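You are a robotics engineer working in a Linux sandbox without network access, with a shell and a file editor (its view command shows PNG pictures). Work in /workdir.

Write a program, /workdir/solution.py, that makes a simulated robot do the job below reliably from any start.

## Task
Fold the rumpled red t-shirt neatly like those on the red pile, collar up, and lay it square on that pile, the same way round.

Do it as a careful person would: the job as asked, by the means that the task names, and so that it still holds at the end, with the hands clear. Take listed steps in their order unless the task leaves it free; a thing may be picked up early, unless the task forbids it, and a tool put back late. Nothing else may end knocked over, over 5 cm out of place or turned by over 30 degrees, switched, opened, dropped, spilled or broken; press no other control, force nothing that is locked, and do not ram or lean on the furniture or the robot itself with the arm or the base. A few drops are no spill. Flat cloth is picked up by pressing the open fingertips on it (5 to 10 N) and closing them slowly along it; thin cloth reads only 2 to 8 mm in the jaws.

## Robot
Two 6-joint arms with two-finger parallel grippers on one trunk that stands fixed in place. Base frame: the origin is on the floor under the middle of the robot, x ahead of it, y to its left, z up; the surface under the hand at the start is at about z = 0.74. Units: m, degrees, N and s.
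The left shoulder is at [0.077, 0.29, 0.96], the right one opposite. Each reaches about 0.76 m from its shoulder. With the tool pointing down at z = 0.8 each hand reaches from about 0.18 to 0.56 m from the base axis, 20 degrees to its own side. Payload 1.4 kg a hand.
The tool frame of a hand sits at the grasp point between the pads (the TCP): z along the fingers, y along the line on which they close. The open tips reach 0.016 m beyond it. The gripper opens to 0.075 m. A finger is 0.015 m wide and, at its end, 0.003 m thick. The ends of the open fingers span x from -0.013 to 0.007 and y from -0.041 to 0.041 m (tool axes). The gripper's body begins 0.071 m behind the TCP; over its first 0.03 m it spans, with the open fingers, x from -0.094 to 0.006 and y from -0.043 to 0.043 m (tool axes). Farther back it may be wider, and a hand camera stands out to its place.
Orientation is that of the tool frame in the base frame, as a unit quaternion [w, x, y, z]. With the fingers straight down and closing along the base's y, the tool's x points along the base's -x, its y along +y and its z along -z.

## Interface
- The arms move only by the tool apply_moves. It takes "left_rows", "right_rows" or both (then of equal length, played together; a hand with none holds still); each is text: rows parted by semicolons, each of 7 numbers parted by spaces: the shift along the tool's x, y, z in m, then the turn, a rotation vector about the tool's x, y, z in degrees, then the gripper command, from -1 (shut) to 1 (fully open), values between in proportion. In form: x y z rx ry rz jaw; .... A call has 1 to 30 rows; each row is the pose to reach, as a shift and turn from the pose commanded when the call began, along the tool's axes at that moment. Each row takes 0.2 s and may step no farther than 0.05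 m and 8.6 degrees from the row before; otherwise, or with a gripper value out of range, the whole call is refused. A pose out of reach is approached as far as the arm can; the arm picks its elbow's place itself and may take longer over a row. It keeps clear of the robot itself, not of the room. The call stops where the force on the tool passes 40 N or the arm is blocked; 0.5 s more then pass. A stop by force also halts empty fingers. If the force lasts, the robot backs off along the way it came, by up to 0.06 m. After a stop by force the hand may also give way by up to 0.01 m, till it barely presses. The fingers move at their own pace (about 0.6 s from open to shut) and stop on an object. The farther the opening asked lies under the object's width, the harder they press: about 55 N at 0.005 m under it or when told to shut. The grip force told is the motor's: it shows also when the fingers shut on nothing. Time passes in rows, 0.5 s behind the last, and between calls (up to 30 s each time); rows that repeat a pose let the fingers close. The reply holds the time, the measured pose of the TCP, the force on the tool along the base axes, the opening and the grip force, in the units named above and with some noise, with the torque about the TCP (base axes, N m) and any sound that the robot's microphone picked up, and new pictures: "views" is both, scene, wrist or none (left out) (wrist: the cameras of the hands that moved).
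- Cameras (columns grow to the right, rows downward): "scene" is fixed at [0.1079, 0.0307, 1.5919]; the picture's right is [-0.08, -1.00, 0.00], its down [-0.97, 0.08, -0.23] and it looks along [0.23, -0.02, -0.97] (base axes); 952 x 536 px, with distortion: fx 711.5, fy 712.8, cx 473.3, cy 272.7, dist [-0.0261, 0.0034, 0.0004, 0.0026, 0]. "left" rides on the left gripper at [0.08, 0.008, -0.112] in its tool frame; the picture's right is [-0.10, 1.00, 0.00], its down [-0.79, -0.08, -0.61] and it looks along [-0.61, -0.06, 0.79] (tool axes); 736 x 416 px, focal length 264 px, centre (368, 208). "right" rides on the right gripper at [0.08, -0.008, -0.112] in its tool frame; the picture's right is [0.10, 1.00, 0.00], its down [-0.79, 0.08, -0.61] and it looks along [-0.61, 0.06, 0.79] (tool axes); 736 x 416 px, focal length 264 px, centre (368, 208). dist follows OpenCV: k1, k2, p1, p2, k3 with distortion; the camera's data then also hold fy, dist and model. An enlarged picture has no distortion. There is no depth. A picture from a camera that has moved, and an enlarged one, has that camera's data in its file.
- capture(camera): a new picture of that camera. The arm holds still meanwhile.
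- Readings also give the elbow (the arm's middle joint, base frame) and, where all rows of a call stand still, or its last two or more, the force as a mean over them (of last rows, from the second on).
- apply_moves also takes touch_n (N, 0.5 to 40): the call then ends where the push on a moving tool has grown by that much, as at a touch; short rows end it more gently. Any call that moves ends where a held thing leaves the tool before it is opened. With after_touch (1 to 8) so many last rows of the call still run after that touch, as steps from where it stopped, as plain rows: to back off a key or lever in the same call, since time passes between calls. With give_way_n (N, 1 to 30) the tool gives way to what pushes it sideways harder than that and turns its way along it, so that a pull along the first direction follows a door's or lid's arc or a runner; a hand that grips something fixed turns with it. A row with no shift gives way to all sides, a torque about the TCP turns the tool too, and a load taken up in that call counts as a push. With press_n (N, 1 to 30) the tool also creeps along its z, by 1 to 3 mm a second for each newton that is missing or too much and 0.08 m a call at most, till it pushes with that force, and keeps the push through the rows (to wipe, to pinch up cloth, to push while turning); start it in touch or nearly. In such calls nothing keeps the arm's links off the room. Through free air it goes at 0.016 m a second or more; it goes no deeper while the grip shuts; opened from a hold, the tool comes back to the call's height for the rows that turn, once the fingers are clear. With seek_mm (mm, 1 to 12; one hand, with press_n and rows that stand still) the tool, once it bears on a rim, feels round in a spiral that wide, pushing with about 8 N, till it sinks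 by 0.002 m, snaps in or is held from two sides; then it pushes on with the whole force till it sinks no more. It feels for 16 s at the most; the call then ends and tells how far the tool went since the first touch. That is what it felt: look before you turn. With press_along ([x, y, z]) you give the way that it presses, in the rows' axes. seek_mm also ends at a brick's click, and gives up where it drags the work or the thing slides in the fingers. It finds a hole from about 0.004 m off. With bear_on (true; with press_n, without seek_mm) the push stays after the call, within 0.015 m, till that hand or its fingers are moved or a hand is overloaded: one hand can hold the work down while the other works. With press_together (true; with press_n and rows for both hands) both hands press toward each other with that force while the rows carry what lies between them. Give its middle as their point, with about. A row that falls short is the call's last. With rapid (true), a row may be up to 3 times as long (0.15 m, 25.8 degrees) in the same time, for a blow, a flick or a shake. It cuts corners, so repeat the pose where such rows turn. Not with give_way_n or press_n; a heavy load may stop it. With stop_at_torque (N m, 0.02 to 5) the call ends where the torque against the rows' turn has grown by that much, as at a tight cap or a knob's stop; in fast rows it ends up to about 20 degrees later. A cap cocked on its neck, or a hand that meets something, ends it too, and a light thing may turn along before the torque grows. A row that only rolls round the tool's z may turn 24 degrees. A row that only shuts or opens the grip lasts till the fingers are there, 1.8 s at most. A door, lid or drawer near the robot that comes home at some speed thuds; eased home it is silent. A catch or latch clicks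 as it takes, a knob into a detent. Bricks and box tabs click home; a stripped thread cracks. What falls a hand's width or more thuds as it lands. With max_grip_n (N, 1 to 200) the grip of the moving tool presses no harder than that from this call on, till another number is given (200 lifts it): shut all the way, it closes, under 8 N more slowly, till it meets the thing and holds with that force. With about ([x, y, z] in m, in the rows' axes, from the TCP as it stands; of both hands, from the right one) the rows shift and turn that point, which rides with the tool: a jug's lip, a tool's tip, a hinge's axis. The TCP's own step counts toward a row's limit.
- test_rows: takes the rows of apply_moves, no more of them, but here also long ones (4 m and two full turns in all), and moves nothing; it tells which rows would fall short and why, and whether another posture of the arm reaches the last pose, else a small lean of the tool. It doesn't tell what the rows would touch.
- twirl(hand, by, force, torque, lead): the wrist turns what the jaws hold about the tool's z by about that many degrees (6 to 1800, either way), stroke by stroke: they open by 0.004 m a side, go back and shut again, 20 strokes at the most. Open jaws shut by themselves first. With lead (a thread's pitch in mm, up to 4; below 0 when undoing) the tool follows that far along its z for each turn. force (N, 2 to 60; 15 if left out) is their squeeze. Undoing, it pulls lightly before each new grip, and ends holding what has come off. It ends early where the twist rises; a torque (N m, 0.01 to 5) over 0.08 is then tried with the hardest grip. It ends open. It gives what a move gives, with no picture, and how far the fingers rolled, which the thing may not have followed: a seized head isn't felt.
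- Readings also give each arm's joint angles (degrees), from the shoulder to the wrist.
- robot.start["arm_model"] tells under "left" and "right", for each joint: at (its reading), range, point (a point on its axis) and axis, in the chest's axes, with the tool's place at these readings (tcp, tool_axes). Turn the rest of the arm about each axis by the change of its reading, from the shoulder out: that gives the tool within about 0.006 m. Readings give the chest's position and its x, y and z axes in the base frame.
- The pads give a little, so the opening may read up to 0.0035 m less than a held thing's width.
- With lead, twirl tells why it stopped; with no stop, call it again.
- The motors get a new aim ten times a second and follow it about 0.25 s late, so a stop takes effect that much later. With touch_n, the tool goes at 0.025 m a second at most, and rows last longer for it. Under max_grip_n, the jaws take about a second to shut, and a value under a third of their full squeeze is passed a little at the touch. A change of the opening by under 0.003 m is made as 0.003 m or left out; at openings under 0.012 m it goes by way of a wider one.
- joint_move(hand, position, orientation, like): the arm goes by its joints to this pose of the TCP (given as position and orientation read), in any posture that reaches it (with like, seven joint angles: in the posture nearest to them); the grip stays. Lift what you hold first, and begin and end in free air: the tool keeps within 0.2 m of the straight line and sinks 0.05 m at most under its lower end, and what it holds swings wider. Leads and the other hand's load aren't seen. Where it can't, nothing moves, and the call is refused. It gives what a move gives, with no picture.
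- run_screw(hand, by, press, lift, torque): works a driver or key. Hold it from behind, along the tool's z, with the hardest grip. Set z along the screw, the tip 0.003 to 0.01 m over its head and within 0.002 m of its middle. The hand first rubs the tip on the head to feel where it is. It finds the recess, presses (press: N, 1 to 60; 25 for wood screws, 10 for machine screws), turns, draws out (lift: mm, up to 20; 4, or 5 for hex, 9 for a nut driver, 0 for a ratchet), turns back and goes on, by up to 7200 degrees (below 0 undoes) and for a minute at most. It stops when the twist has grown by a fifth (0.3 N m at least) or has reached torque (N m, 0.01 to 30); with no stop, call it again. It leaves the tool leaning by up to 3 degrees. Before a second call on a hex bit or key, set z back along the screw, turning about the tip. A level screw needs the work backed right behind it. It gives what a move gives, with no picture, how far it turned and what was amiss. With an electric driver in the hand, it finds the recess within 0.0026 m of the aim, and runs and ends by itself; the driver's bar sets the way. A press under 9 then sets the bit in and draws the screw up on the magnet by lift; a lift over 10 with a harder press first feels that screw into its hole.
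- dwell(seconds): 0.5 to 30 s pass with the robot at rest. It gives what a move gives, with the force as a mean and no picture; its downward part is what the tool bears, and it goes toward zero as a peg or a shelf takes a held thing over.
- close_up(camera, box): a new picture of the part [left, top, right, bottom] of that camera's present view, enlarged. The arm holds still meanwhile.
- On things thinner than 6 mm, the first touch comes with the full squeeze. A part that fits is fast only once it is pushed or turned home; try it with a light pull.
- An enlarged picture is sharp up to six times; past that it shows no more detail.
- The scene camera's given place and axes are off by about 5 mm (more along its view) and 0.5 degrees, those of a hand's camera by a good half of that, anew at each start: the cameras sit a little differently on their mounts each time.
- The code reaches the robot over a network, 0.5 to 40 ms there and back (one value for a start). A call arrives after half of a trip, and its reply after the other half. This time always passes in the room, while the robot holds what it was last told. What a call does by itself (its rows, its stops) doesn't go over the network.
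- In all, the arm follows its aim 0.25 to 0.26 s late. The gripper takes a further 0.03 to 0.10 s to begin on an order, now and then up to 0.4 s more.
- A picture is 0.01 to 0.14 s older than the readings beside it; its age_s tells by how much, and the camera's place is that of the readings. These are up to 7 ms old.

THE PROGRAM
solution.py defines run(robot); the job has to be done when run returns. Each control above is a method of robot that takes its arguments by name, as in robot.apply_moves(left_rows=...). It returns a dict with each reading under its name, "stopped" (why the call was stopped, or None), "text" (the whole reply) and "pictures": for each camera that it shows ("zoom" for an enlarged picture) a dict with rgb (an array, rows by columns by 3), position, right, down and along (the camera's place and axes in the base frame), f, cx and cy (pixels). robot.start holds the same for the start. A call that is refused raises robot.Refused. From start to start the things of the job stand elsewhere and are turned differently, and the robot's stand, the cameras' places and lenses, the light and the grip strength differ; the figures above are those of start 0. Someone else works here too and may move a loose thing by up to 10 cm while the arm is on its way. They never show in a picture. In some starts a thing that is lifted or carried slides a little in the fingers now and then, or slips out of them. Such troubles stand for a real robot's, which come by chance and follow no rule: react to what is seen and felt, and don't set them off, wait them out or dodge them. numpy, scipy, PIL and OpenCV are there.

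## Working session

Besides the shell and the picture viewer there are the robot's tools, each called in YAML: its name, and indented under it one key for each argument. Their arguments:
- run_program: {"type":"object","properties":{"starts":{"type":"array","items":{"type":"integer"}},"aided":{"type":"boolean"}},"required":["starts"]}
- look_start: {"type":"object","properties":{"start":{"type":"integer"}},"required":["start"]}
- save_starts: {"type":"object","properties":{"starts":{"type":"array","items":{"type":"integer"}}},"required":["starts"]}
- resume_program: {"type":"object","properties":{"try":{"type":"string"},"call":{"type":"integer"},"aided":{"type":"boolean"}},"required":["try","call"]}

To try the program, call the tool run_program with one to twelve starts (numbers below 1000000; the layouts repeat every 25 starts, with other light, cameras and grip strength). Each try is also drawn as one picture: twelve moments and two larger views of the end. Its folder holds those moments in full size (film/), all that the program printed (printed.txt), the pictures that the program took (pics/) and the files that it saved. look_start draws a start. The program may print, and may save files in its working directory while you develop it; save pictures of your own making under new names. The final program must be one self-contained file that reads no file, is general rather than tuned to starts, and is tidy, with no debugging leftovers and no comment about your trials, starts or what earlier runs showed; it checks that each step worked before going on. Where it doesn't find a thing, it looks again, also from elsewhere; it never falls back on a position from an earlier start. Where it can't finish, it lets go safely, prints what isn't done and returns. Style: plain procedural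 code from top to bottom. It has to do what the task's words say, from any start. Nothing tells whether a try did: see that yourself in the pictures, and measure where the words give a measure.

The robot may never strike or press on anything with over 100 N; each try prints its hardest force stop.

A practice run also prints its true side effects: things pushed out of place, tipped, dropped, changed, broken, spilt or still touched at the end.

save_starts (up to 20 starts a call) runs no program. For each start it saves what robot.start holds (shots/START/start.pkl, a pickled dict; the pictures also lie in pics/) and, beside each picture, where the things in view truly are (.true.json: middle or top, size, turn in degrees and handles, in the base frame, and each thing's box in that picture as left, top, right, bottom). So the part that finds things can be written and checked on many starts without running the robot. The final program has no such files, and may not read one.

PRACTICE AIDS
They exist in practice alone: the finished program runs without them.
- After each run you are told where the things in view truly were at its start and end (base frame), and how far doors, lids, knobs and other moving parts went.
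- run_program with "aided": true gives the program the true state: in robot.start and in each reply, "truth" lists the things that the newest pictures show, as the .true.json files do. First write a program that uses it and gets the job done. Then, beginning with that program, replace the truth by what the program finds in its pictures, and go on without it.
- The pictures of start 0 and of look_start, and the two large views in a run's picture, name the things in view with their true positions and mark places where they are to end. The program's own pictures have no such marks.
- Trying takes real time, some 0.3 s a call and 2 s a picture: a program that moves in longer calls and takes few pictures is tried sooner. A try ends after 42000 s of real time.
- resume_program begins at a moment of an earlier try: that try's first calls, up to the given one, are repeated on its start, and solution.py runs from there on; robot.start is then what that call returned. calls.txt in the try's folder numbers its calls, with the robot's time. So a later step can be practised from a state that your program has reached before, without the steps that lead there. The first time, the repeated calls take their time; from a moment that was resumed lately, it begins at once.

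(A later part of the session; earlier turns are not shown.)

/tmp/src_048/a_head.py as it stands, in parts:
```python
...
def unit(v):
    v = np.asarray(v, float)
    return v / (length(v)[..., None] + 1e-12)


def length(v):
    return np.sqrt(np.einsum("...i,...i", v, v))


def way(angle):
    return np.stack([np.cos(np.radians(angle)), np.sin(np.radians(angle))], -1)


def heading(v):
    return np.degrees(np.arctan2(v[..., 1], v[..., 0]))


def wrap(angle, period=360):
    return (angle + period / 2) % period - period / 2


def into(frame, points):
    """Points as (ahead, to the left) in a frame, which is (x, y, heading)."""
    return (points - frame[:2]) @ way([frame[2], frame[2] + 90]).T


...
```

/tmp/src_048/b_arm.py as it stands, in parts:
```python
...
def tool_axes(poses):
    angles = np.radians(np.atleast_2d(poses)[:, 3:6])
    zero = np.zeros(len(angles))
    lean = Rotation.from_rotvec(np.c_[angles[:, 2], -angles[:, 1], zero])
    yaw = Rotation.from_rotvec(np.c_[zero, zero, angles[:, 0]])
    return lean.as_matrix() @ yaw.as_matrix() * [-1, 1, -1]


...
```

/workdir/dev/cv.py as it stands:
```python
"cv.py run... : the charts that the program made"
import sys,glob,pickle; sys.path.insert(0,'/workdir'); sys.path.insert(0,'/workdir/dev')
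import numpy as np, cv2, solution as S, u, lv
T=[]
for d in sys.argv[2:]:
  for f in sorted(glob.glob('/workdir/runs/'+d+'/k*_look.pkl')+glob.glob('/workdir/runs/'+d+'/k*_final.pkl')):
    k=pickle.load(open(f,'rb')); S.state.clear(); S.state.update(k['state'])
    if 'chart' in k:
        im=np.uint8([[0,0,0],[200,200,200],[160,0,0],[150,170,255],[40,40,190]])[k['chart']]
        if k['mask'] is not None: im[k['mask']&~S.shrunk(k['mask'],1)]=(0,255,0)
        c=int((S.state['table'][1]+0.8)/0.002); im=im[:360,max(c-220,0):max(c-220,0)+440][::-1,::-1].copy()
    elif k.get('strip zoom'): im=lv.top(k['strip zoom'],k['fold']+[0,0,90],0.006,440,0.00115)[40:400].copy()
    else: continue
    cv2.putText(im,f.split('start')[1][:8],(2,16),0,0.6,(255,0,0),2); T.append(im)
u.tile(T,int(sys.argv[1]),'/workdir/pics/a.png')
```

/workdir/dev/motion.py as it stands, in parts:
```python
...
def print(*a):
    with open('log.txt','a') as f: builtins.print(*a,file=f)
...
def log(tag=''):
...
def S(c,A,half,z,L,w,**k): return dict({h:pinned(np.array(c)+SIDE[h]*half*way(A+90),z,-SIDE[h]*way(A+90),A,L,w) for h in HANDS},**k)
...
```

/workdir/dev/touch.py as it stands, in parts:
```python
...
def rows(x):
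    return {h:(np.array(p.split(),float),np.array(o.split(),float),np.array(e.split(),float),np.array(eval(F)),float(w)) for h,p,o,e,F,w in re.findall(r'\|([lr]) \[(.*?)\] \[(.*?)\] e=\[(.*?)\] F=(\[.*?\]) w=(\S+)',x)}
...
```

View /workdir/pics/a.png

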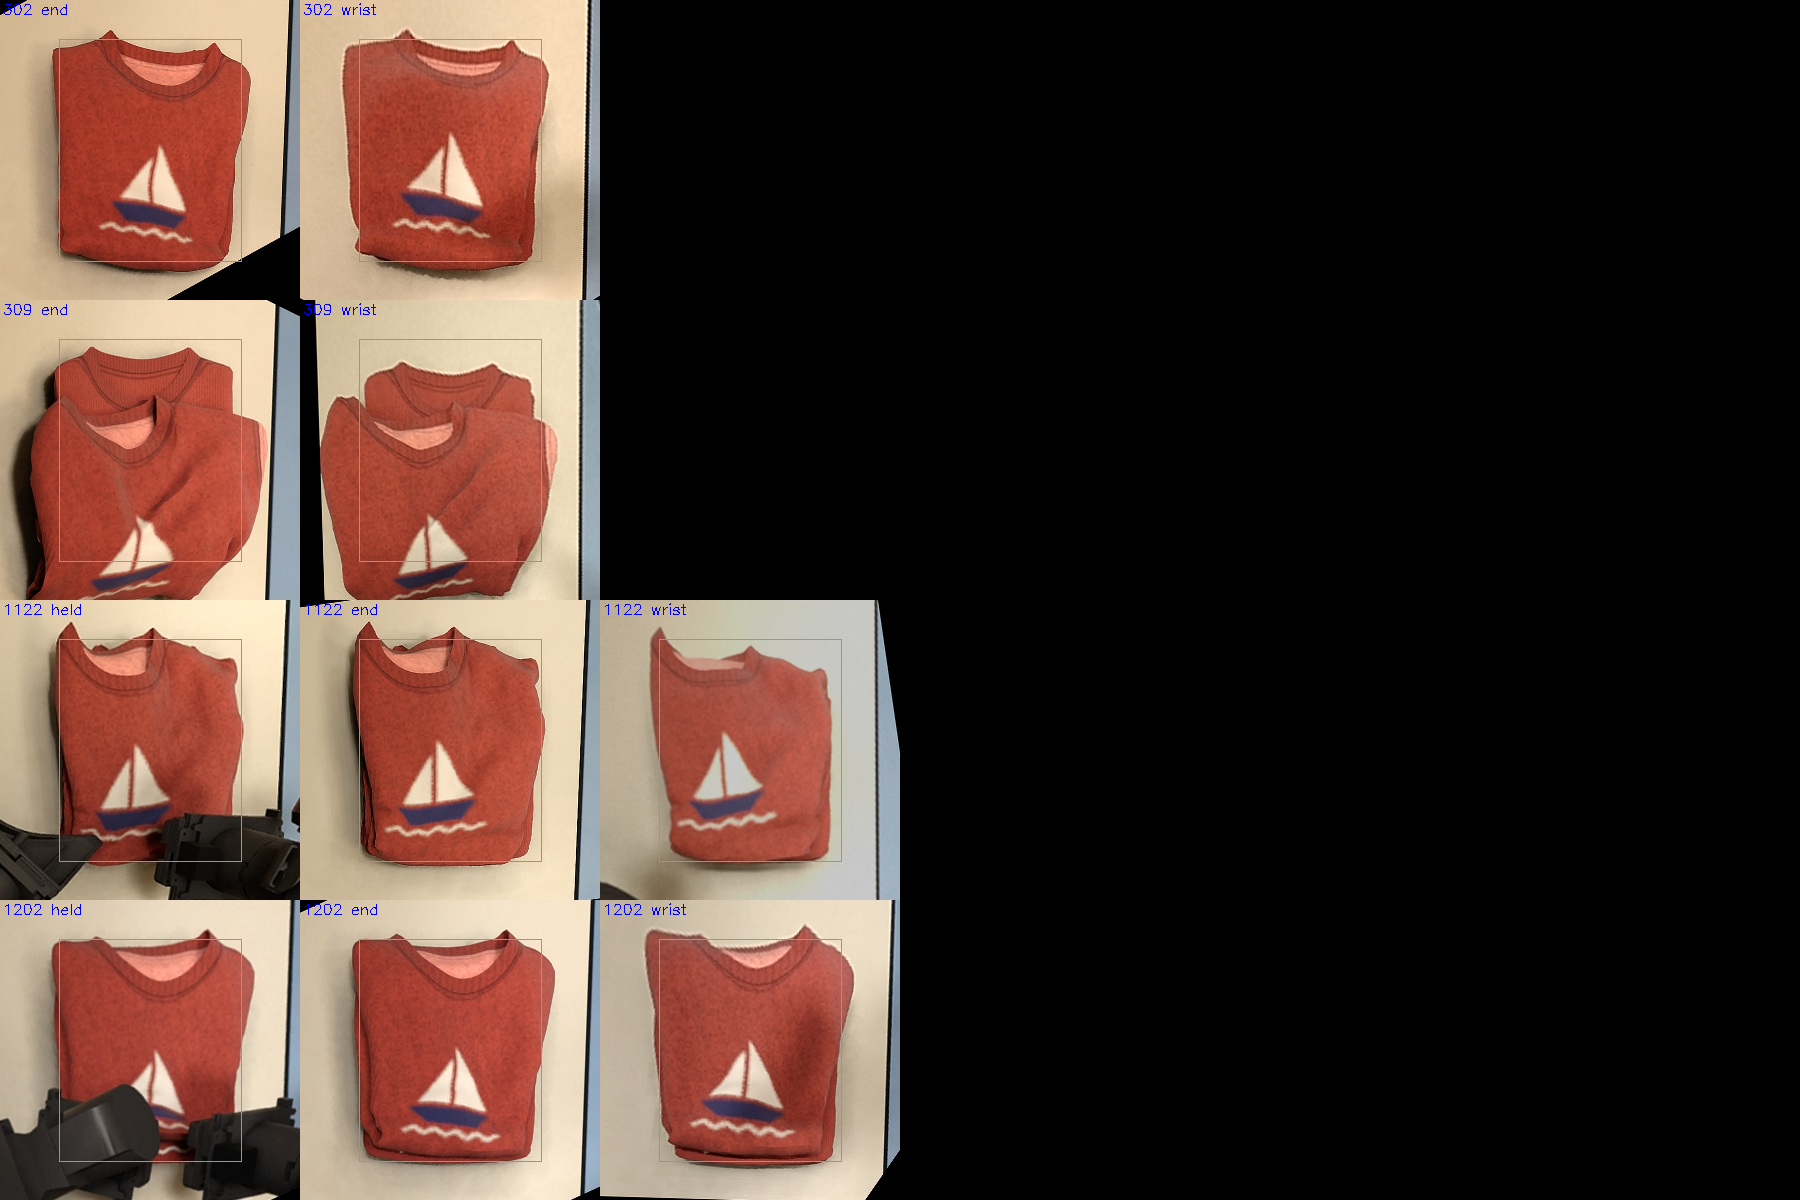

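```bash
cd /workdir && for s in 1309 1322; do echo == $s; awk '/\] HEM/{p=1} p{print} /ONTO PILE/{p=0}' runs/048_start$s/log.txt | dev/f 230 | grep -v "^\[.*stance" | head -60; done; python3 dev/cv.py 4 048_start1309 048_start1322
```

```text
== 1309
[2471|62.4] HEM {'left': ([.27  .443]) 'right': ([.272 .161])} .05916394784325239
[2471|62.4] plan [.271 .302 .431] -> [.255 .32 -22.5] side 1 cost 10.6
[2482|66.9] |l [.259 .445 .801] [-. . -.] e=[1 -. 1] F=[-.5 .3 2.4] w=.0439 |r [.258 .163 .8] [165 . -.] e=[-2 -. -.] F=[-.8 -2.7 1.9] w=.0433 
[2483|66.9] register left offset [-.012 -.001 .001] [3 1 2.7] fit 1.0
[2484|66.9] register right offset [-.008 .002 -.001] [.7 1 1.6] fit .92
[2486|68.0] |l [.26 .442 .79] [-. -5 -3] e=[1 -. -.] F=[-2.7 -2.1 .7] w=.0439 |r [.267 .162 .79] [165 -14 4] e=[1 -. -.] F=[-5.9 -10.8 -.1] w=.0433 
[2535|69.9] |l [.258 .443 .742] [. -5 -3] e=[-1 . .] F=[-.7 -.1 2.9] w=.0438 |r [.267 .163 .745] [165 -14 4] e=[1 -. 3] F=[1.0 1.9 6.1] w=.0461 
[2565|70.6] |l [.259 .442 .741] [-. -5 -3] e=[-1 . 2] F=[-.8 -.1 10.0] w=.0438 
[2599|71.4] |r [.268 .162 .744] [165 -14 4] e=[1 -. 4] F=[.7 1.6 7.4] w=.0461 
[2682|73.0] |l [.254 .439 .742] [. -6 -3] e=[-3 -4 2] F=[-1.1 -1.7 5.5] w=.0029 |r [.272 .171 .745] [166 -14 5] e=[3 8 4] F=[1.4 4.0 3.9] w=.0028 
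[2718|73.7] |l [.258 .439 .764] [. -5 -3] e=[-1 -3 -1] F=[.3 .0 -3.2] w=.0029 |r [.27 .167 .765] [166 -14 5] e=[3 4 -.] F=[-1.3 -2.3 -1.6] w=.0026 
[2848|78.3] |l [.699 .28 1.174] [-70 69 -21] e=[-2 -3 -2] F=[-11.9 -.2 -6.0] w=.0028 |r [.59 .025 1.18] [135 49 40] e=[-4 . -.] F=[-7.8 -5.5 -6.7] w=.0025 
[2864|79.1] |l [.703 .285 1.175] [-71 69 -22] e=[-2 -8 -1] F=[.5 -2.6 .1] w=.0028 |r [.587 .02 1.179] [135 49 41] e=[-3 4 -2] F=[6.4 5.7 3.6] w=.0025 
[3017|85.7] |l [.297 .449 .752] [-24 -1 -1] e=[-3 -5 2] F=[.5 -1.2 .0] w=.0028 |r [.195 .193 .757] [119 -39 31] e=[5 6 2] F=[-4.8 -6.8 2.8] w=.0025 
[3061|90.4] |l [.2 .559 .961] [-8 . -.] e=[-. -1 1] F=[.2 1.3 .2] w=.0337 |r [.139 -.588 .961] [-4 -. -.] e=[-1 -8 1] F=[.1 .5 -1.8] w=.0346 
[3063|90.4] strip? [.453 .229 -27.387] [.455 .233 -25.122] widths [.311 .314 .319 .321 .323 .324 .326 .326 .38 .398 .414 .417] ends [-.243 .183] neck [.155 .013] [2323 1617]
[3063|90.4] flat? [.155 .005] [.313 .32 .323 .325]
[3063|90.4] line? 1 [.178 .158 .156 .155 .149] [.156 .088 -.221 .082]
[3063|90.4] line? -1 [.202 .167 .166 .164 .163] [.156 -.078 -.219 -.086]
[3063|90.4] plan [.39 .172 65.41] -> [.36 .22 30] side 1 cost 24.7
[3063|90.4] SIDES [.454 .232 -25.77] {'right': ([.561 .094]) 'left': ([.22 .25])} 3.820037362898249 24.672145233331413
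[3074|94.8] |l [.211 .25 .8] [-26 -10 .] e=[1 -1 .] F=[-.7 -.8 3.0] w=.0367 |r [.56 .103 .8] [12 30 30] e=[5 -1 .] F=[2.2 1.2 2.2] w=.0374 
[3075|94.8] register left offset [-.016 .001 -.001] [.6 -2.7 1.6] fit .99
[3076|94.8] register right offset [-.009 . .] [-.4 . .4] fit 1.0
[3079|96.1] |l [.206 .25 .791] [-26 -14 5] e=[. -1 1] F=[-2.2 1.5 1.4] w=.0367 |r [.553 .102 .791] [19 38 14] e=[2 . 1] F=[7.2 7.7 -1.2] w=.0374 
[3096|97.5] |l [.202 .252 .747] [-26 -15 5] e=[-4 1 5] F=[1.7 -1.1 15.1] w=.0367 |r [.554 .104 .746] [19 38 14] e=[3 3 4] F=[-.1 .2 3.9] w=.0374 
[3129|98.6] |l [.196 .252 .747] [-26 -16 5] e=[-8 1 4] F=[-1.6 .0 5.4] w=.0055 |r [.553 .105 .747] [19 39 14] e=[4 4 4] F=[-3.5 -2.7 2.7] w=.002 
[3162|99.8] |l [.205 .25 .764] [-26 -14 5] e=[-1 -1 -1] F=[.4 .7 -1.5] w=.0032 |r [.551 .101 .764] [19 38 13] e=[. -. -1] F=[3.9 3.8 -2.4] w=.002 
[3257|102.6] |l [.226 .371 1.079] [-64 30 9] e=[1 -2 -.] F=[1.4 .9 1.2] w=.0031 |r [.418 .041 1.076] [-23 29 20] e=[-. 2 -2] F=[-3.4 -2.3 -4.2] w=.0019 
[3280|103.4] |l [.222 .377 1.078] [-64 30 9] e=[2 -5 -1] F=[1.7 -4.0 2.4] w=.0031 |r [.421 .036 1.076] [-23 29 21] e=[-2 6 -2] F=[-1.4 1.6 -.6] w=.0019 
[3442|108.8] |l [.253 .39 .761] [-62 1 -1] e=[4 -2 -1] F=[1.9 .7 -.1] w=.0031 |r [.448 .056 .761] [-18 10 1] e=[1 6 .] F=[-3.7 -1.7 .8] w=.0019 
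[3484|113.2] |l [.2 .559 .961] [-9 . .] e=[-. -1 1] F=[-2.2 -1.4 -1.4] w=.0341 |r [.14 -.58 .96] [-18 . .] e=[-. -. .] F=[-.6 1.2 -1.4] w=.0338 
[3486|113.2] strip? [.426 .219 -60.985] [.447 .23 -60.774] widths [.17 .17 .172 .172 .17 .171 .169 .169 .165 .174 .162 .161] ends [-.25 .169] neck [.147 .02] []
[3487|113.2] insets [-46 -52 -59 -64 -70]
[3500|117.8] |r [.626 -.091 1.026] [-62 30 50] e=[-2 1 4] F=[10.0 1.2 1.3] w=.0 
[3510|121.2] |r [.624 -.004 .828] [55 40 10] e=[-2 . 1] F=[-11.3 -6.0 .2] w=.0 
[3512|121.2] pile felt [.65 .021] [.652 .018] .001028 False
[3512|121.2] ONTO PILE [.409 .251 -60.985] [.654 .019 45.99]
== 1322
[4025|117.8] HEM {'left': ([.21  .405]) 'right': ([.233 .125])} .6188304250638296
[4025|117.8] plan [.221 .265 4.773] -> [.24 .38 -22.5] side 1 cost 55.4
[4036|122.2] |l [.22 .402 .801] [5 . .] e=[. . 1] F=[-.8 .1 1.8] w=.0434 |r [.243 .124 .801] [5 -. .] e=[1 2 1] F=[.3 -.2 2.0] w=.0434 
[4037|122.2] register left offset [.01 .004 .001] [.8 .9 -2.4] fit 1.0
[4038|122.2] register right offset [.012 -.01 .001] [.7 -.2 1.3] fit .91
[4040|123.2] |l [.222 .41 .791] [5 -15 -2] e=[. . 1] F=[-4.4 -.2 -.3] w=.0434 |r [.247 .116 .791] [5 -10 -1] e=[. 1 1] F=[-6.5 -9.0 1.0] w=.0434 
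[4067|124.6] |l [.221 .409 .743] [5 -15 -2] e=[-1 -. 1] F=[-2.1 -.5 2.6] w=.0434 |r [.247 .117 .746] [5 -10 -1] e=[. 1 4] F=[.6 .0 4.1] w=.0434 
[4100|125.3] |l [.221 .409 .741] [5 -15 -2] e=[-1 -1 2] F=[1.3 1.2 .7] w=.0434 |r [.246 .117 .745] [5 -10 -1] e=[-. 2 5] F=[-2.7 -4.4 6.1] w=.0434 
[4126|126.0] |l [.219 .407 .74] [5 -16 -2] e=[-3 -2 4] F=[-.1 .8 7.3] w=.0434 
[4173|127.7] |l [.214 .403 .741] [5 -16 -3] e=[-6 -6 3] F=[1.4 .4 .4] w=.0031 |r [.244 .123 .746] [5 -10 1] e=[-1 8 5] F=[1.7 4.3 3.8] w=.0028 
[4191|128.4] |l [.22 .405 .766] [5 -15 -3] e=[-2 -4 1] F=[.3 .1 -3.3] w=.0031 |r [.246 .122 .765] [4 -10 .] e=[-1 7 -.] F=[4.0 5.7 -1.8] w=.0028 
[4297|133.0] |l [.691 .324 1.175] [-53 71 39] e=[. -4 -.] F=[.0 -2.5 2.6] w=.0028 |r [.594 .076 1.178] [-49 59 40] e=[-2 2 -4] F=[-10.0 -4.8 -7.6] w=.0028 
[4318|133.8] |r [.59 .068 1.176] [-49 59 40] e=[-2 3 -6] F=[8.3 6.5 2.7] w=.0028 
[4336|134.5] |r [.586 .059 1.176] [-49 58 41] e=[-3 4 -6] F=[8.3 6.1 2.8] w=.0028 
[4348|135.2] |r [.582 .051 1.177] [-49 58 41] e=[-4 6 -6] F=[9.4 8.8 2.7] w=.0028 
[4462|141.6] |l [.305 .509 .751] [-22 -. -.] e=[-2 -2 2] F=[.9 -.7 .8] w=.0028 |r [.199 .248 .757] [-20 -9 21] e=[4 5 2] F=[-5.1 -7.9 1.7] w=.0028 
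[4490|146.4] |l [.2 .559 .959] [-8 -. .] e=[. -1 -1] F=[-.1 .1 -2.0] w=.0338 |r [.141 -.579 .959] [-20 . -.] e=[1 1 -1] F=[-.4 -.1 -2.7] w=.0338 
[4492|146.4] strip? [.436 .283 -27.912] [.439 .29 -22.943] widths [.306 .307 .312 .316 .318 .319 .318 .349 .389 .405 .423 .428] ends [-.24 .183] neck [.153 .022] [2568 1671]
[4492|146.4] flat? [.154 .008] [.303 .315 .317 .319]
[4492|146.4] line? 1 [.171 .152 .15 .149 .142] [.15 .091 -.217 .078]
[4492|146.4] line? -1 [.179 .167 .168 .165 .161] [.144 -.075 -.216 -.08]
[4492|146.4] plan [.372 .233 65.993] -> [.36 .24 30] side 1 cost 37.1
[4492|146.4] SIDES [.438 .288 -24.929] {'right': ([.537 .16]) 'left': ([.208 .306])} 10.863756472800377 37.08566299838748
[4500|150.8] |l [.219 .303 .801] [-25 . -10] e=[1 . 1] F=[-.3 .1 1.6] w=.0369 |r [.551 .169 .802] [12 40 30] e=[-1 3 2] F=[-8.1 -8.1 2.6] w=.0366 
[4501|150.8] register left offset [.006 -.001 -.] [.1 -.1 -3.2] fit .98
[4502|150.8] register right offset [.01 -.005 -.002] [1.8 .7 -.6] fit 1.0
[4505|152.1] |l [.216 .304 .79] [-25 -13 6] e=[1 -1 -.] F=[-3.4 .0 1.4] w=.0369 |r [.545 .163 .791] [20 45 19] e=[-1 1 1] F=[7.0 7.8 -2.0] w=.0366 
[4514|153.7] |l [.216 .304 .743] [-25 -13 6] e=[. -1 1] F=[.0 .1 1.6] w=.0369 |r [.545 .163 .742] [20 45 19] e=[-. 1 -.] F=[9.1 10.4 -3.5] w=.0366 
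[4523|154.4] |l [.215 .304 .741] [-25 -14 6] e=[-. -. 1] F=[-.1 -.8 2.1] w=.0369 |r [.545 .163 .738] [20 45 19] e=[-. 1 1] F=[-.8 -.7 1.7] w=.0366 
[4533|155.2] |l [.213 .305 .74] [-25 -14 6] e=[-2 1 3] F=[-.9 -.9 8.5] w=.0369 |r [.546 .164 .737] [20 45 19] e=[. 2 3] F=[-4.4 -4.7 2.9] w=.0366 
[4533|155.2] !! tight right [.546 .162 .733 20.071 41.722 15.726 .038] -.001
[4544|155.9] |r [.543 .16 .727] [20 41 15] e=[-3 -2 -6] F=[1.7 3.9 -.9] w=.0366 
[4544|155.9] !! tight right [.546 .162 .728 20.071 41.722 15.726 .038] -.001
[4554|156.6] |r [.552 .168 .736] [20 43 17] e=[6 5 9] F=[5.0 5.9 3.1] w=.0366 
[4585|158.3] |l [.21 .305 .741] [-25 -14 6] e=[-4 . 2] F=[-.3 -1.6 2.3] w=.0034 |r [.55 .168 .737] [19 43 17] e=[6 7 9] F=[7.5 8.0 -.1] w=.0025 
[4605|159.5] |l [.216 .305 .765] [-25 -14 6] e=[. 1 -.] F=[.6 .2 -2.5] w=.0034 |r [.546 .164 .766] [20 46 20] e=[1 2 1] F=[-6.9 -8.0 .8] w=.0019 
[4648|162.1] |l [.25 .379 1.069] [-65 30 -.] e=[-. -3 -1] F=[.8 -3.6 -4.4] w=.0034 |r [.433 .065 1.064] [-22 30 21] e=[-1 3 -1] F=[7.2 6.2 4.8] w=.0019 
[4658|162.9] |l [.247 .385 1.07] [-65 31 -1] e=[2 -5 .] F=[1.1 -4.4 -4.5] w=.0034 |r [.436 .059 1.064] [-22 29 21] e=[-4 6 -1] F=[3.4 6.5 3.3] w=.0019 
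[4748|168.8] |l [.277 .399 .753] [-61 1 -1] e=[3 -2 .] F=[1.5 .3 -.8] w=.0034 |r [.464 .081 .752] [-18 20 1] e=[1 7 4] F=[3.8 4.4 -.4] w=.0019 
[4772|173.2] |l [.201 .56 .96] [-8 . .] e=[1 . .] F=[-1.5 -2.4 -1.6] w=.0344 |r [.139 -.58 .961] [-18 . -.] e=[-1 -. 1] F=[.7 -2.4 -1.3] w=.0338 
```

View /workdir/pics/a.png

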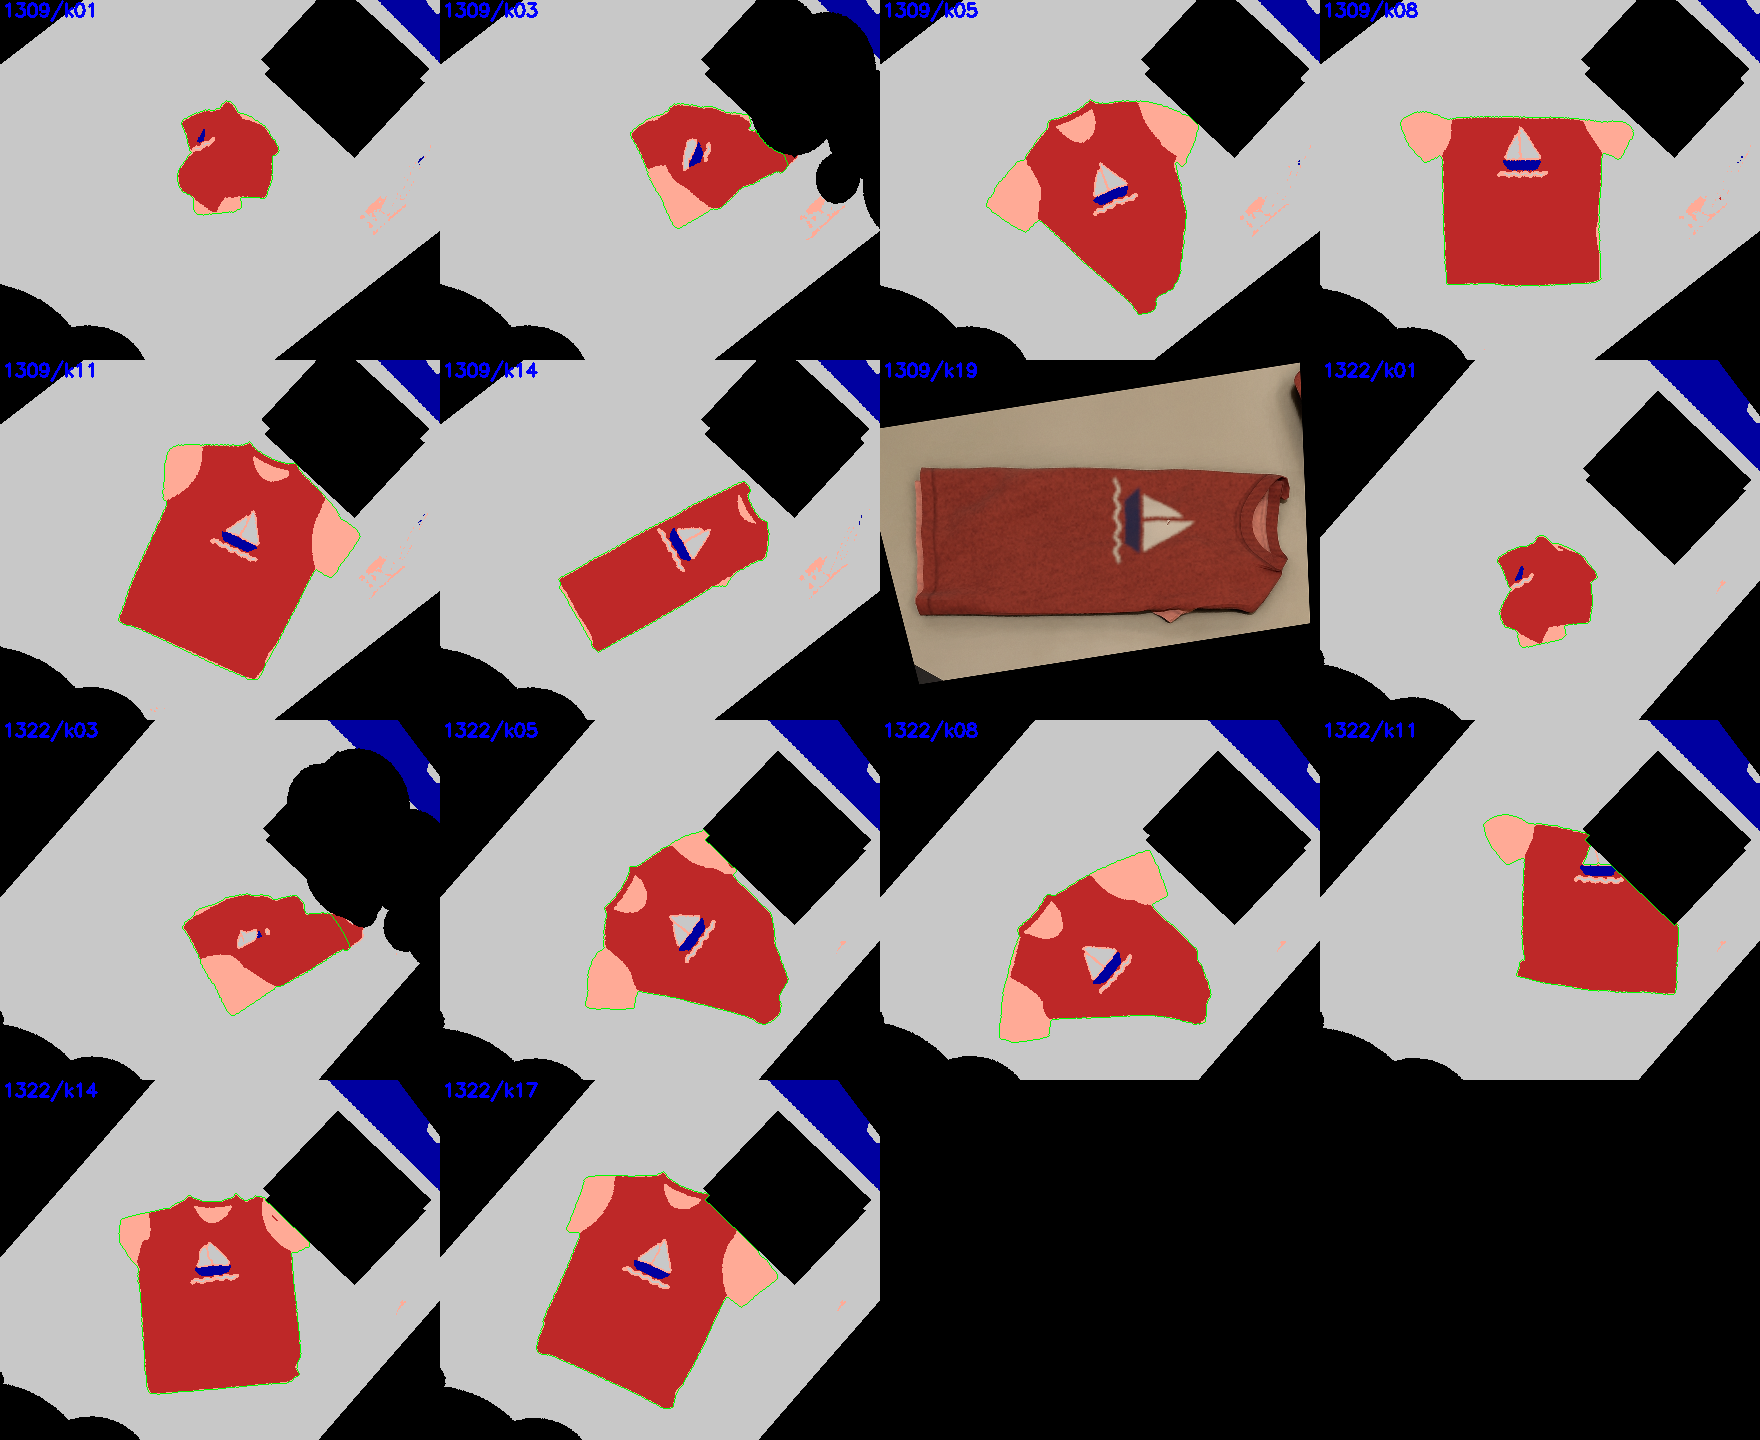

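```bash
cd /workdir && cat > dev/edge.py <<'EOF'
import re,glob,sys,numpy as np
sys.path.insert(0,'/workdir'); import solution as S
num=lambda s:[float(x) for x in re.findall(r'-?\d+\.?\d*(?:e-?\+?\d+)?',s)]
for d in sorted(glob.glob('/workdir/runs/'+sys.argv[1])):
    L=open(d+'/log.txt').read().split('\n')
    ii=[i for i,l in enumerate(L) if '] flat?' in l]
    for i0 in ii:
        j=[k for k in range(i0,len(L)) if 'strip?' in L[k]]
        if not j: continue
        j=j[0]; seg=L[i0:j]
        if not any('SIDES' in l for l in seg) or any(k in l for l in seg for k in ('] HEM','SHAKE','CUFFS')): continue
        reg={}; rows={'l':[],'r':[]}
        for l in seg:
            m=re.search(r'register (\w+) offset (.*)',l)
            if m: reg[m.group(1)[0]]=np.array(num(m.group(2)))
            for m in re.finditer(r'\|([lr]) (\[.*?w=[\d.]+)',l):
                h=m.group(1); v=num(m.group(2))
                if h in reg and v[12]<0.009: rows[h].append(v)
        if not rows['l'] or not rows['r']: continue
        cands=[num(l.split('SIDES')[1]) for l in seg if 'SIDES' in l]
        fr0=np.array(cands[0][:3]); n0=num(seg[0].split('flat?')[1])[1]
        f0=num(L[i0-1].split('strip?')[1]); h0=S.into(fr0,np.array(f0[3:5]))[1]
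        w=num(re.search(r'widths (\[.*?\])',L[j]).group(1)); nk=num(re.search(r'neck (\[.*?\])',L[j]).group(1)); f=num(L[j].split('strip?')[1]); fr=np.array(f[:3]); hull=S.into(fr,np.array(f[3:5]))[1]
        out={}
        for h in 'lr':
            R=[v for v in rows[h] if v[12]>0.001]
            top=max(range(len(R)),key=lambda k:R[k][2]); first=[k for k in range(top) if R[k][2]<0.758][-1]
            p=S.into(fr0,np.array(R[first][:2])-reg[h][:2]); e=S.into(fr,np.array(R[-1][:2])-reg[h][:2])
            out[h]=(p,e,R[first],R[-1])
        up=max(out,key=lambda h:out[h][0][0]); lo='l' if up=='r' else 'r'; side=np.sign(out[up][0][1])
        s=d.split('start')[1].rjust(5)+' '+up+'%3d'%side
        for h,ww,n in((up,np.mean(w[-3:-1]),n0),(lo,np.mean(w[:2]),0)):
            p,e,a,b=out[h]; ln=np.array(b[4:6])@S.way(fr[2]+90)*side; ln0=np.array(a[4:6])@S.way(fr0[2]+90)*side
            s+=' | pin %3.0f jaw %.1f askew %3.0f lean %3.0f>%3.0f z %2.0f beyond %3.0f other %3.0f'%(side*(p[1]-n)*1e3,b[12]*1e3,side*S.wrap(a[3]-fr0[2],180),ln0,ln,(b[2]-.74)*1e3,(ww/2-side*e[1])*1e3,(ww/2+side*e[1])*1e3)
        print(s,'| held neck %3.0f hull %3.0f (flat hull %2.0f neck %2.0f)'%((np.mean(w[-3:-1])/2-side*nk[1])*1e3,(w[7]/2-side*hull)*1e3,-side*h0*1e3,-side*n0*1e3))
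EOF
python3 dev/edge.py '04[5-8]_*'
```

```text
 1000 r -1 | pin  79 jaw 3.8 askew -15 lean -10> -9 z 22 beyond  35 other 137 | pin  82 jaw 2.7 askew   0 lean  -0> -0 z 21 beyond  14 other 157 | held neck  63 hull  64 (flat hull  2 neck  7)
 1001 l -1 | pin  83 jaw 3.2 askew  14 lean  10> 20 z 21 beyond  14 other 161 | pin 176 jaw 2.9 askew -21 lean   0>  0 z 16 beyond  20 other 152 | held neck  74 hull  79 (flat hull -2 neck  0)
 1005 l  1 | pin  78 jaw 3.1 askew -15 lean -12>-13 z 32 beyond  15 other 149 | pin  88 jaw 2.7 askew   9 lean   1>  1 z 17 beyond  18 other 139 | held neck  79 hull  80 (flat hull -1 neck -1)
  911 r -1 | pin  80 jaw 3.2 askew -15 lean -12>-11 z 29 beyond  23 other 143 | pin  83 jaw 3.8 askew  -1 lean  -0> -0 z 19 beyond  23 other 154 | held neck  71 hull  74 (flat hull  1 neck  7)
  913 r -1 | pin  80 jaw 3.2 askew   0 lean  -0>  5 z 21 beyond  26 other 141 | pin 127 jaw 3.0 askew  -4 lean  -0> 11 z 17 beyond  -0 other 155 | held neck  98 hull  83 (flat hull  5 neck 13)
  915 l  1 | pin  55 jaw 2.5 askew   1 lean  -3>-23 z 10 beyond  25 other 145 | pin  81 jaw 3.6 askew  -1 lean  -0>  1 z 19 beyond  18 other 140 | held neck  87 hull  91 (flat hull -1 neck -3)
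 1100 r -1 | pin  72 jaw 2.0 askew   0 lean  -1> -0 z 29 beyond  22 other 130 | pin  77 jaw 3.6 askew  -1 lean   0>  1 z 20 beyond  42 other 141 | held neck  63 hull  75 (flat hull  0 neck -2)
 1122 r -1 | pin  81 jaw 3.2 askew -45 lean -30>-23 z 10 beyond  38 other 114 | pin  73 jaw 3.5 askew   0 lean  -0> -0 z 14 beyond  29 other 121 | held neck 102 hull  97 (flat hull  4 neck  1)
 1202 l -1 | pin  85 jaw 2.6 askew  -1 lean   0> 21 z 25 beyond  19 other 130 | pin  71 jaw 2.9 askew  15 lean  -5>  0 z 21 beyond  32 other 132 | held neck  78 hull  79 (flat hull  3 neck  8)
 1203 l  1 | pin  79 jaw 2.8 askew -30 lean -21>-12 z 22 beyond  22 other 129 | pin  82 jaw 3.1 askew  -1 lean   0>  1 z 18 beyond  20 other 136 | held neck  96 hull  91 (flat hull -2 neck -6)
 1213 r -1 | pin  80 jaw 3.8 askew  -0 lean   0> -3 z 19 beyond  29 other 128 | pin  77 jaw 3.2 askew  -0 lean   0> -0 z 18 beyond   7 other 144 | held neck  92 hull  89 (flat hull  1 neck  4)
 1306 l -1 | pin  88 jaw 3.4 askew  15 lean   9> 28 z 27 beyond  17 other 147 | pin  82 jaw 4.1 askew  -0 lean  -0>  0 z 17 beyond  38 other 152 | held neck  86 hull  81 (flat hull  4 neck  7)
 1309 r -1 | pin  72 jaw 1.9 askew -45 lean -30> -9 z 21 beyond  32 other 136 | pin  88 jaw 3.1 askew   0 lean   2> -0 z 21 beyond  30 other 140 | held neck 104 hull 108 (flat hull  1 neck  5)
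 1312 l -1 | pin  86 jaw 2.4 askew  -0 lean   4> 15 z 20 beyond  26 other 141 | pin  83 jaw 3.3 askew   1 lean  -2>  0 z 19 beyond  18 other 143 | held neck 100 hull  91 (flat hull -1 neck  5)
 1702 l -1 | pin  90 jaw 2.6 askew  15 lean  13> 20 z 30 beyond  25 other 143 | pin  84 jaw 2.9 askew  -0 lean  -3>  0 z 18 beyond  21 other 140 | held neck  89 hull  88 (flat hull  1 neck  8)
 1715 l  1 | pin  81 jaw 3.6 askew  -0 lean  -1>-24 z 12 beyond  22 other 139 | pin  83 jaw 2.9 askew  -0 lean   1> -9 z 16 beyond  13 other 145 | held neck  95 hull  94 (flat hull -5 neck -12)
 1715 r -1 | pin  82 jaw 2.7 askew  -0 lean  -2> -7 z 20 beyond  22 other 145 | pin  39 jaw 3.6 askew  -0 lean  -2> -0 z 22 beyond  19 other 151 | held neck  86 hull  79 (flat hull 16 neck 20)
```

```bash
cd /workdir && cat > dev/mis.py <<'EOF'
import re,glob,sys,numpy as np
sys.path.insert(0,'/workdir'); import solution as S
num=lambda s:[float(x) for x in re.findall(r'-?\d+\.?\d*(?:e-?\+?\d+)?',s)]
for d in sorted(glob.glob('/workdir/runs/'+sys.argv[1])):
    L=open(d+'/log.txt').read().split('\n')
    for i0 in [i for i,l in enumerate(L) if 'ONTO PILE' in l]:
        v0=num(L[i0].split('ONTO PILE')[1]); reg={}; rows={'l':[],'r':[]}
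        for l in L[i0:]:
            if 'marks' in l or 'JUDGE' in l: break
            m=re.search(r'register (\w+) offset (.*)',l)
            if m: reg[m.group(1)[0]]=np.array(num(m.group(2)))
            for m in re.finditer(r'\|([lr]) (\[.*?w=[\d.]+)',l):
                h=m.group(1); v=num(m.group(2))
                if h in reg and v[12]<0.012: rows[h].append(v)
        if len(rows['l'])<3: continue
        P={}
        for h in 'lr':
            R=rows[h]; top=max(range(len(R)),key=lambda k:R[k][2]); P[h]=[np.array(R[k]) for k in (top-1,top,-1)]
        s=d.split('start')[1].rjust(5)
        ac=[(P['l'][k][:3]-reg['l'][:3])-(P['r'][k][:3]-reg['r'][:3]) for k in range(3)]
        for h in 'lr':
            A=[S.tool_axes(p[:7])[0] for p in P[h]]; r=A[0].T@S.unit(ac[0]*[1,1,0])
            s+=' | %s in %3.0f jaw %.1f>%.1f'%(h,np.degrees(np.arcsin(abs(r[2]))),P[h][0][12]*1e3,P[h][2][12]*1e3)
            for k in (1,2):
                w=A[k]@r; s+=' yaw %3.0f up %3.0f;'%(S.wrap(S.heading(w)-S.heading(ac[k])),np.degrees(np.arcsin(w[2])))
        sp=[S.length(ac[k]-0.015*(S.tool_axes(P['l'][k][:7])[0][:,2]-S.tool_axes(P['r'][k][:7])[0][:,2])) for k in range(3)]
        print(s,'| span %3.0f %+3.0f %+3.0f'%(sp[0]*1e3,(sp[1]-sp[0])*1e3,(sp[2]-sp[0])*1e3))
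EOF
python3 dev/mis.py '04[5-8]_*'; python3 dev/lv.py '04[56]_*' 6 1
```

```text
 1000 | l in  41 jaw 6.2>5.9 yaw  -5 up  -4; yaw   0 up -10; | r in  20 jaw 6.7>6.7 yaw  -2 up  -1; yaw  -0 up -10; | span 134  +6  -2
 1001 | l in  35 jaw 6.3>6.3 yaw  -2 up  -1; yaw   3 up   5; | r in  15 jaw 6.5>6.5 yaw   0 up   3; yaw   3 up   4; | span 125  +5  +1
 1005 | l in  36 jaw 6.6>6.3 yaw -20 up  -8; yaw  -5 up  -8; | r in  21 jaw 7.7>7.9 yaw  -4 up  -3; yaw  -5 up  -1; | span 115  +2  -7
  911 | l in  41 jaw 6.7>6.4 yaw -14 up  -3; yaw  -4 up  -6; | r in  31 jaw 7.5>7.0 yaw  -6 up -10; yaw  -5 up -21; | span 113  +5  -1
  913 | l in  41 jaw 7.1>7.1 yaw   1 up  -2; yaw   0 up -11; | r in  30 jaw 6.7>6.4 yaw   3 up   5; yaw   1 up  -2; | span 102  +1  -0
  915 | l in  40 jaw 6.5>6.5 yaw  -7 up  -7; yaw   6 up   1; | r in  21 jaw 7.6>7.6 yaw   1 up -10; yaw   4 up  -1; | span 107  +3  +6
 1100 | l in  20 jaw 5.9>5.9 yaw -15 up -23; yaw   4 up -11; | r in  40 jaw 4.3>4.3 yaw  -6 up -20; yaw  12 up -19; | span 133  +4  -3
 1122 | l in  26 jaw 7.7>7.4 yaw -23 up  -4; yaw -24 up  -3; | r in  35 jaw 6.7>6.4 yaw -29 up  -8; yaw -15 up -20; | span 114 +12 +14
 1202 | l in  41 jaw 6.5>6.5 yaw  -4 up  -5; yaw   1 up   0; | r in  25 jaw 7.0>7.0 yaw   1 up   4; yaw   2 up   3; | span 117 +15 +12
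 1203 | l in  41 jaw 6.7>6.7 yaw -13 up  -6; yaw   0 up  -1; | r in  20 jaw 6.2>6.2 yaw  -5 up -11; yaw   1 up  -3; | span 117 +10  +6
 1213 | l in  41 jaw 8.4>8.4 yaw   0 up  -1; yaw   1 up  -1; | r in  26 jaw 7.3>7.3 yaw  -3 up  -6; yaw  -1 up  -6; | span 117  +6  +2
 1306 | l in  41 jaw 6.5>6.5 yaw  -8 up -16; yaw   1 up -30; | r in  31 jaw 6.8>6.5 yaw  -5 up -10; yaw  -5 up -21; | span 114  +5  -3
 1309 | l in  26 jaw 6.6>6.5 yaw -22 up  -4; yaw -28 up  -4; | r in  41 jaw 6.2>5.4 yaw -39 up  -2; yaw -14 up -19; | span  91 -21 -18
 1312 | l in  40 jaw 6.9>6.9 yaw  -4 up  -6; yaw   1 up  -0; | r in  26 jaw 6.9>6.6 yaw   1 up   3; yaw   2 up   3; | span  89  +5  +5
 1702 | l in  41 jaw 8.1>8.1 yaw  -9 up -16; yaw  -4 up   0; | r in  31 jaw 6.4>6.4 yaw  -2 up  -3; yaw  -5 up  -3; | span  88  +3  +2
 1715 | l in  40 jaw 8.4>7.6 yaw -16 up -11; yaw   6 up   1; | r in  31 jaw 6.5>6.3 yaw  -2 up -10; yaw   4 up  -2; | span  90  +8  +3
 1715 | l in  41 jaw 7.8>7.6 yaw -19 up -14; yaw  -2 up -19; | r in  40 jaw 8.2>7.8 yaw  -7 up -19; yaw   1 up -30; | span  97  +3  -0
```

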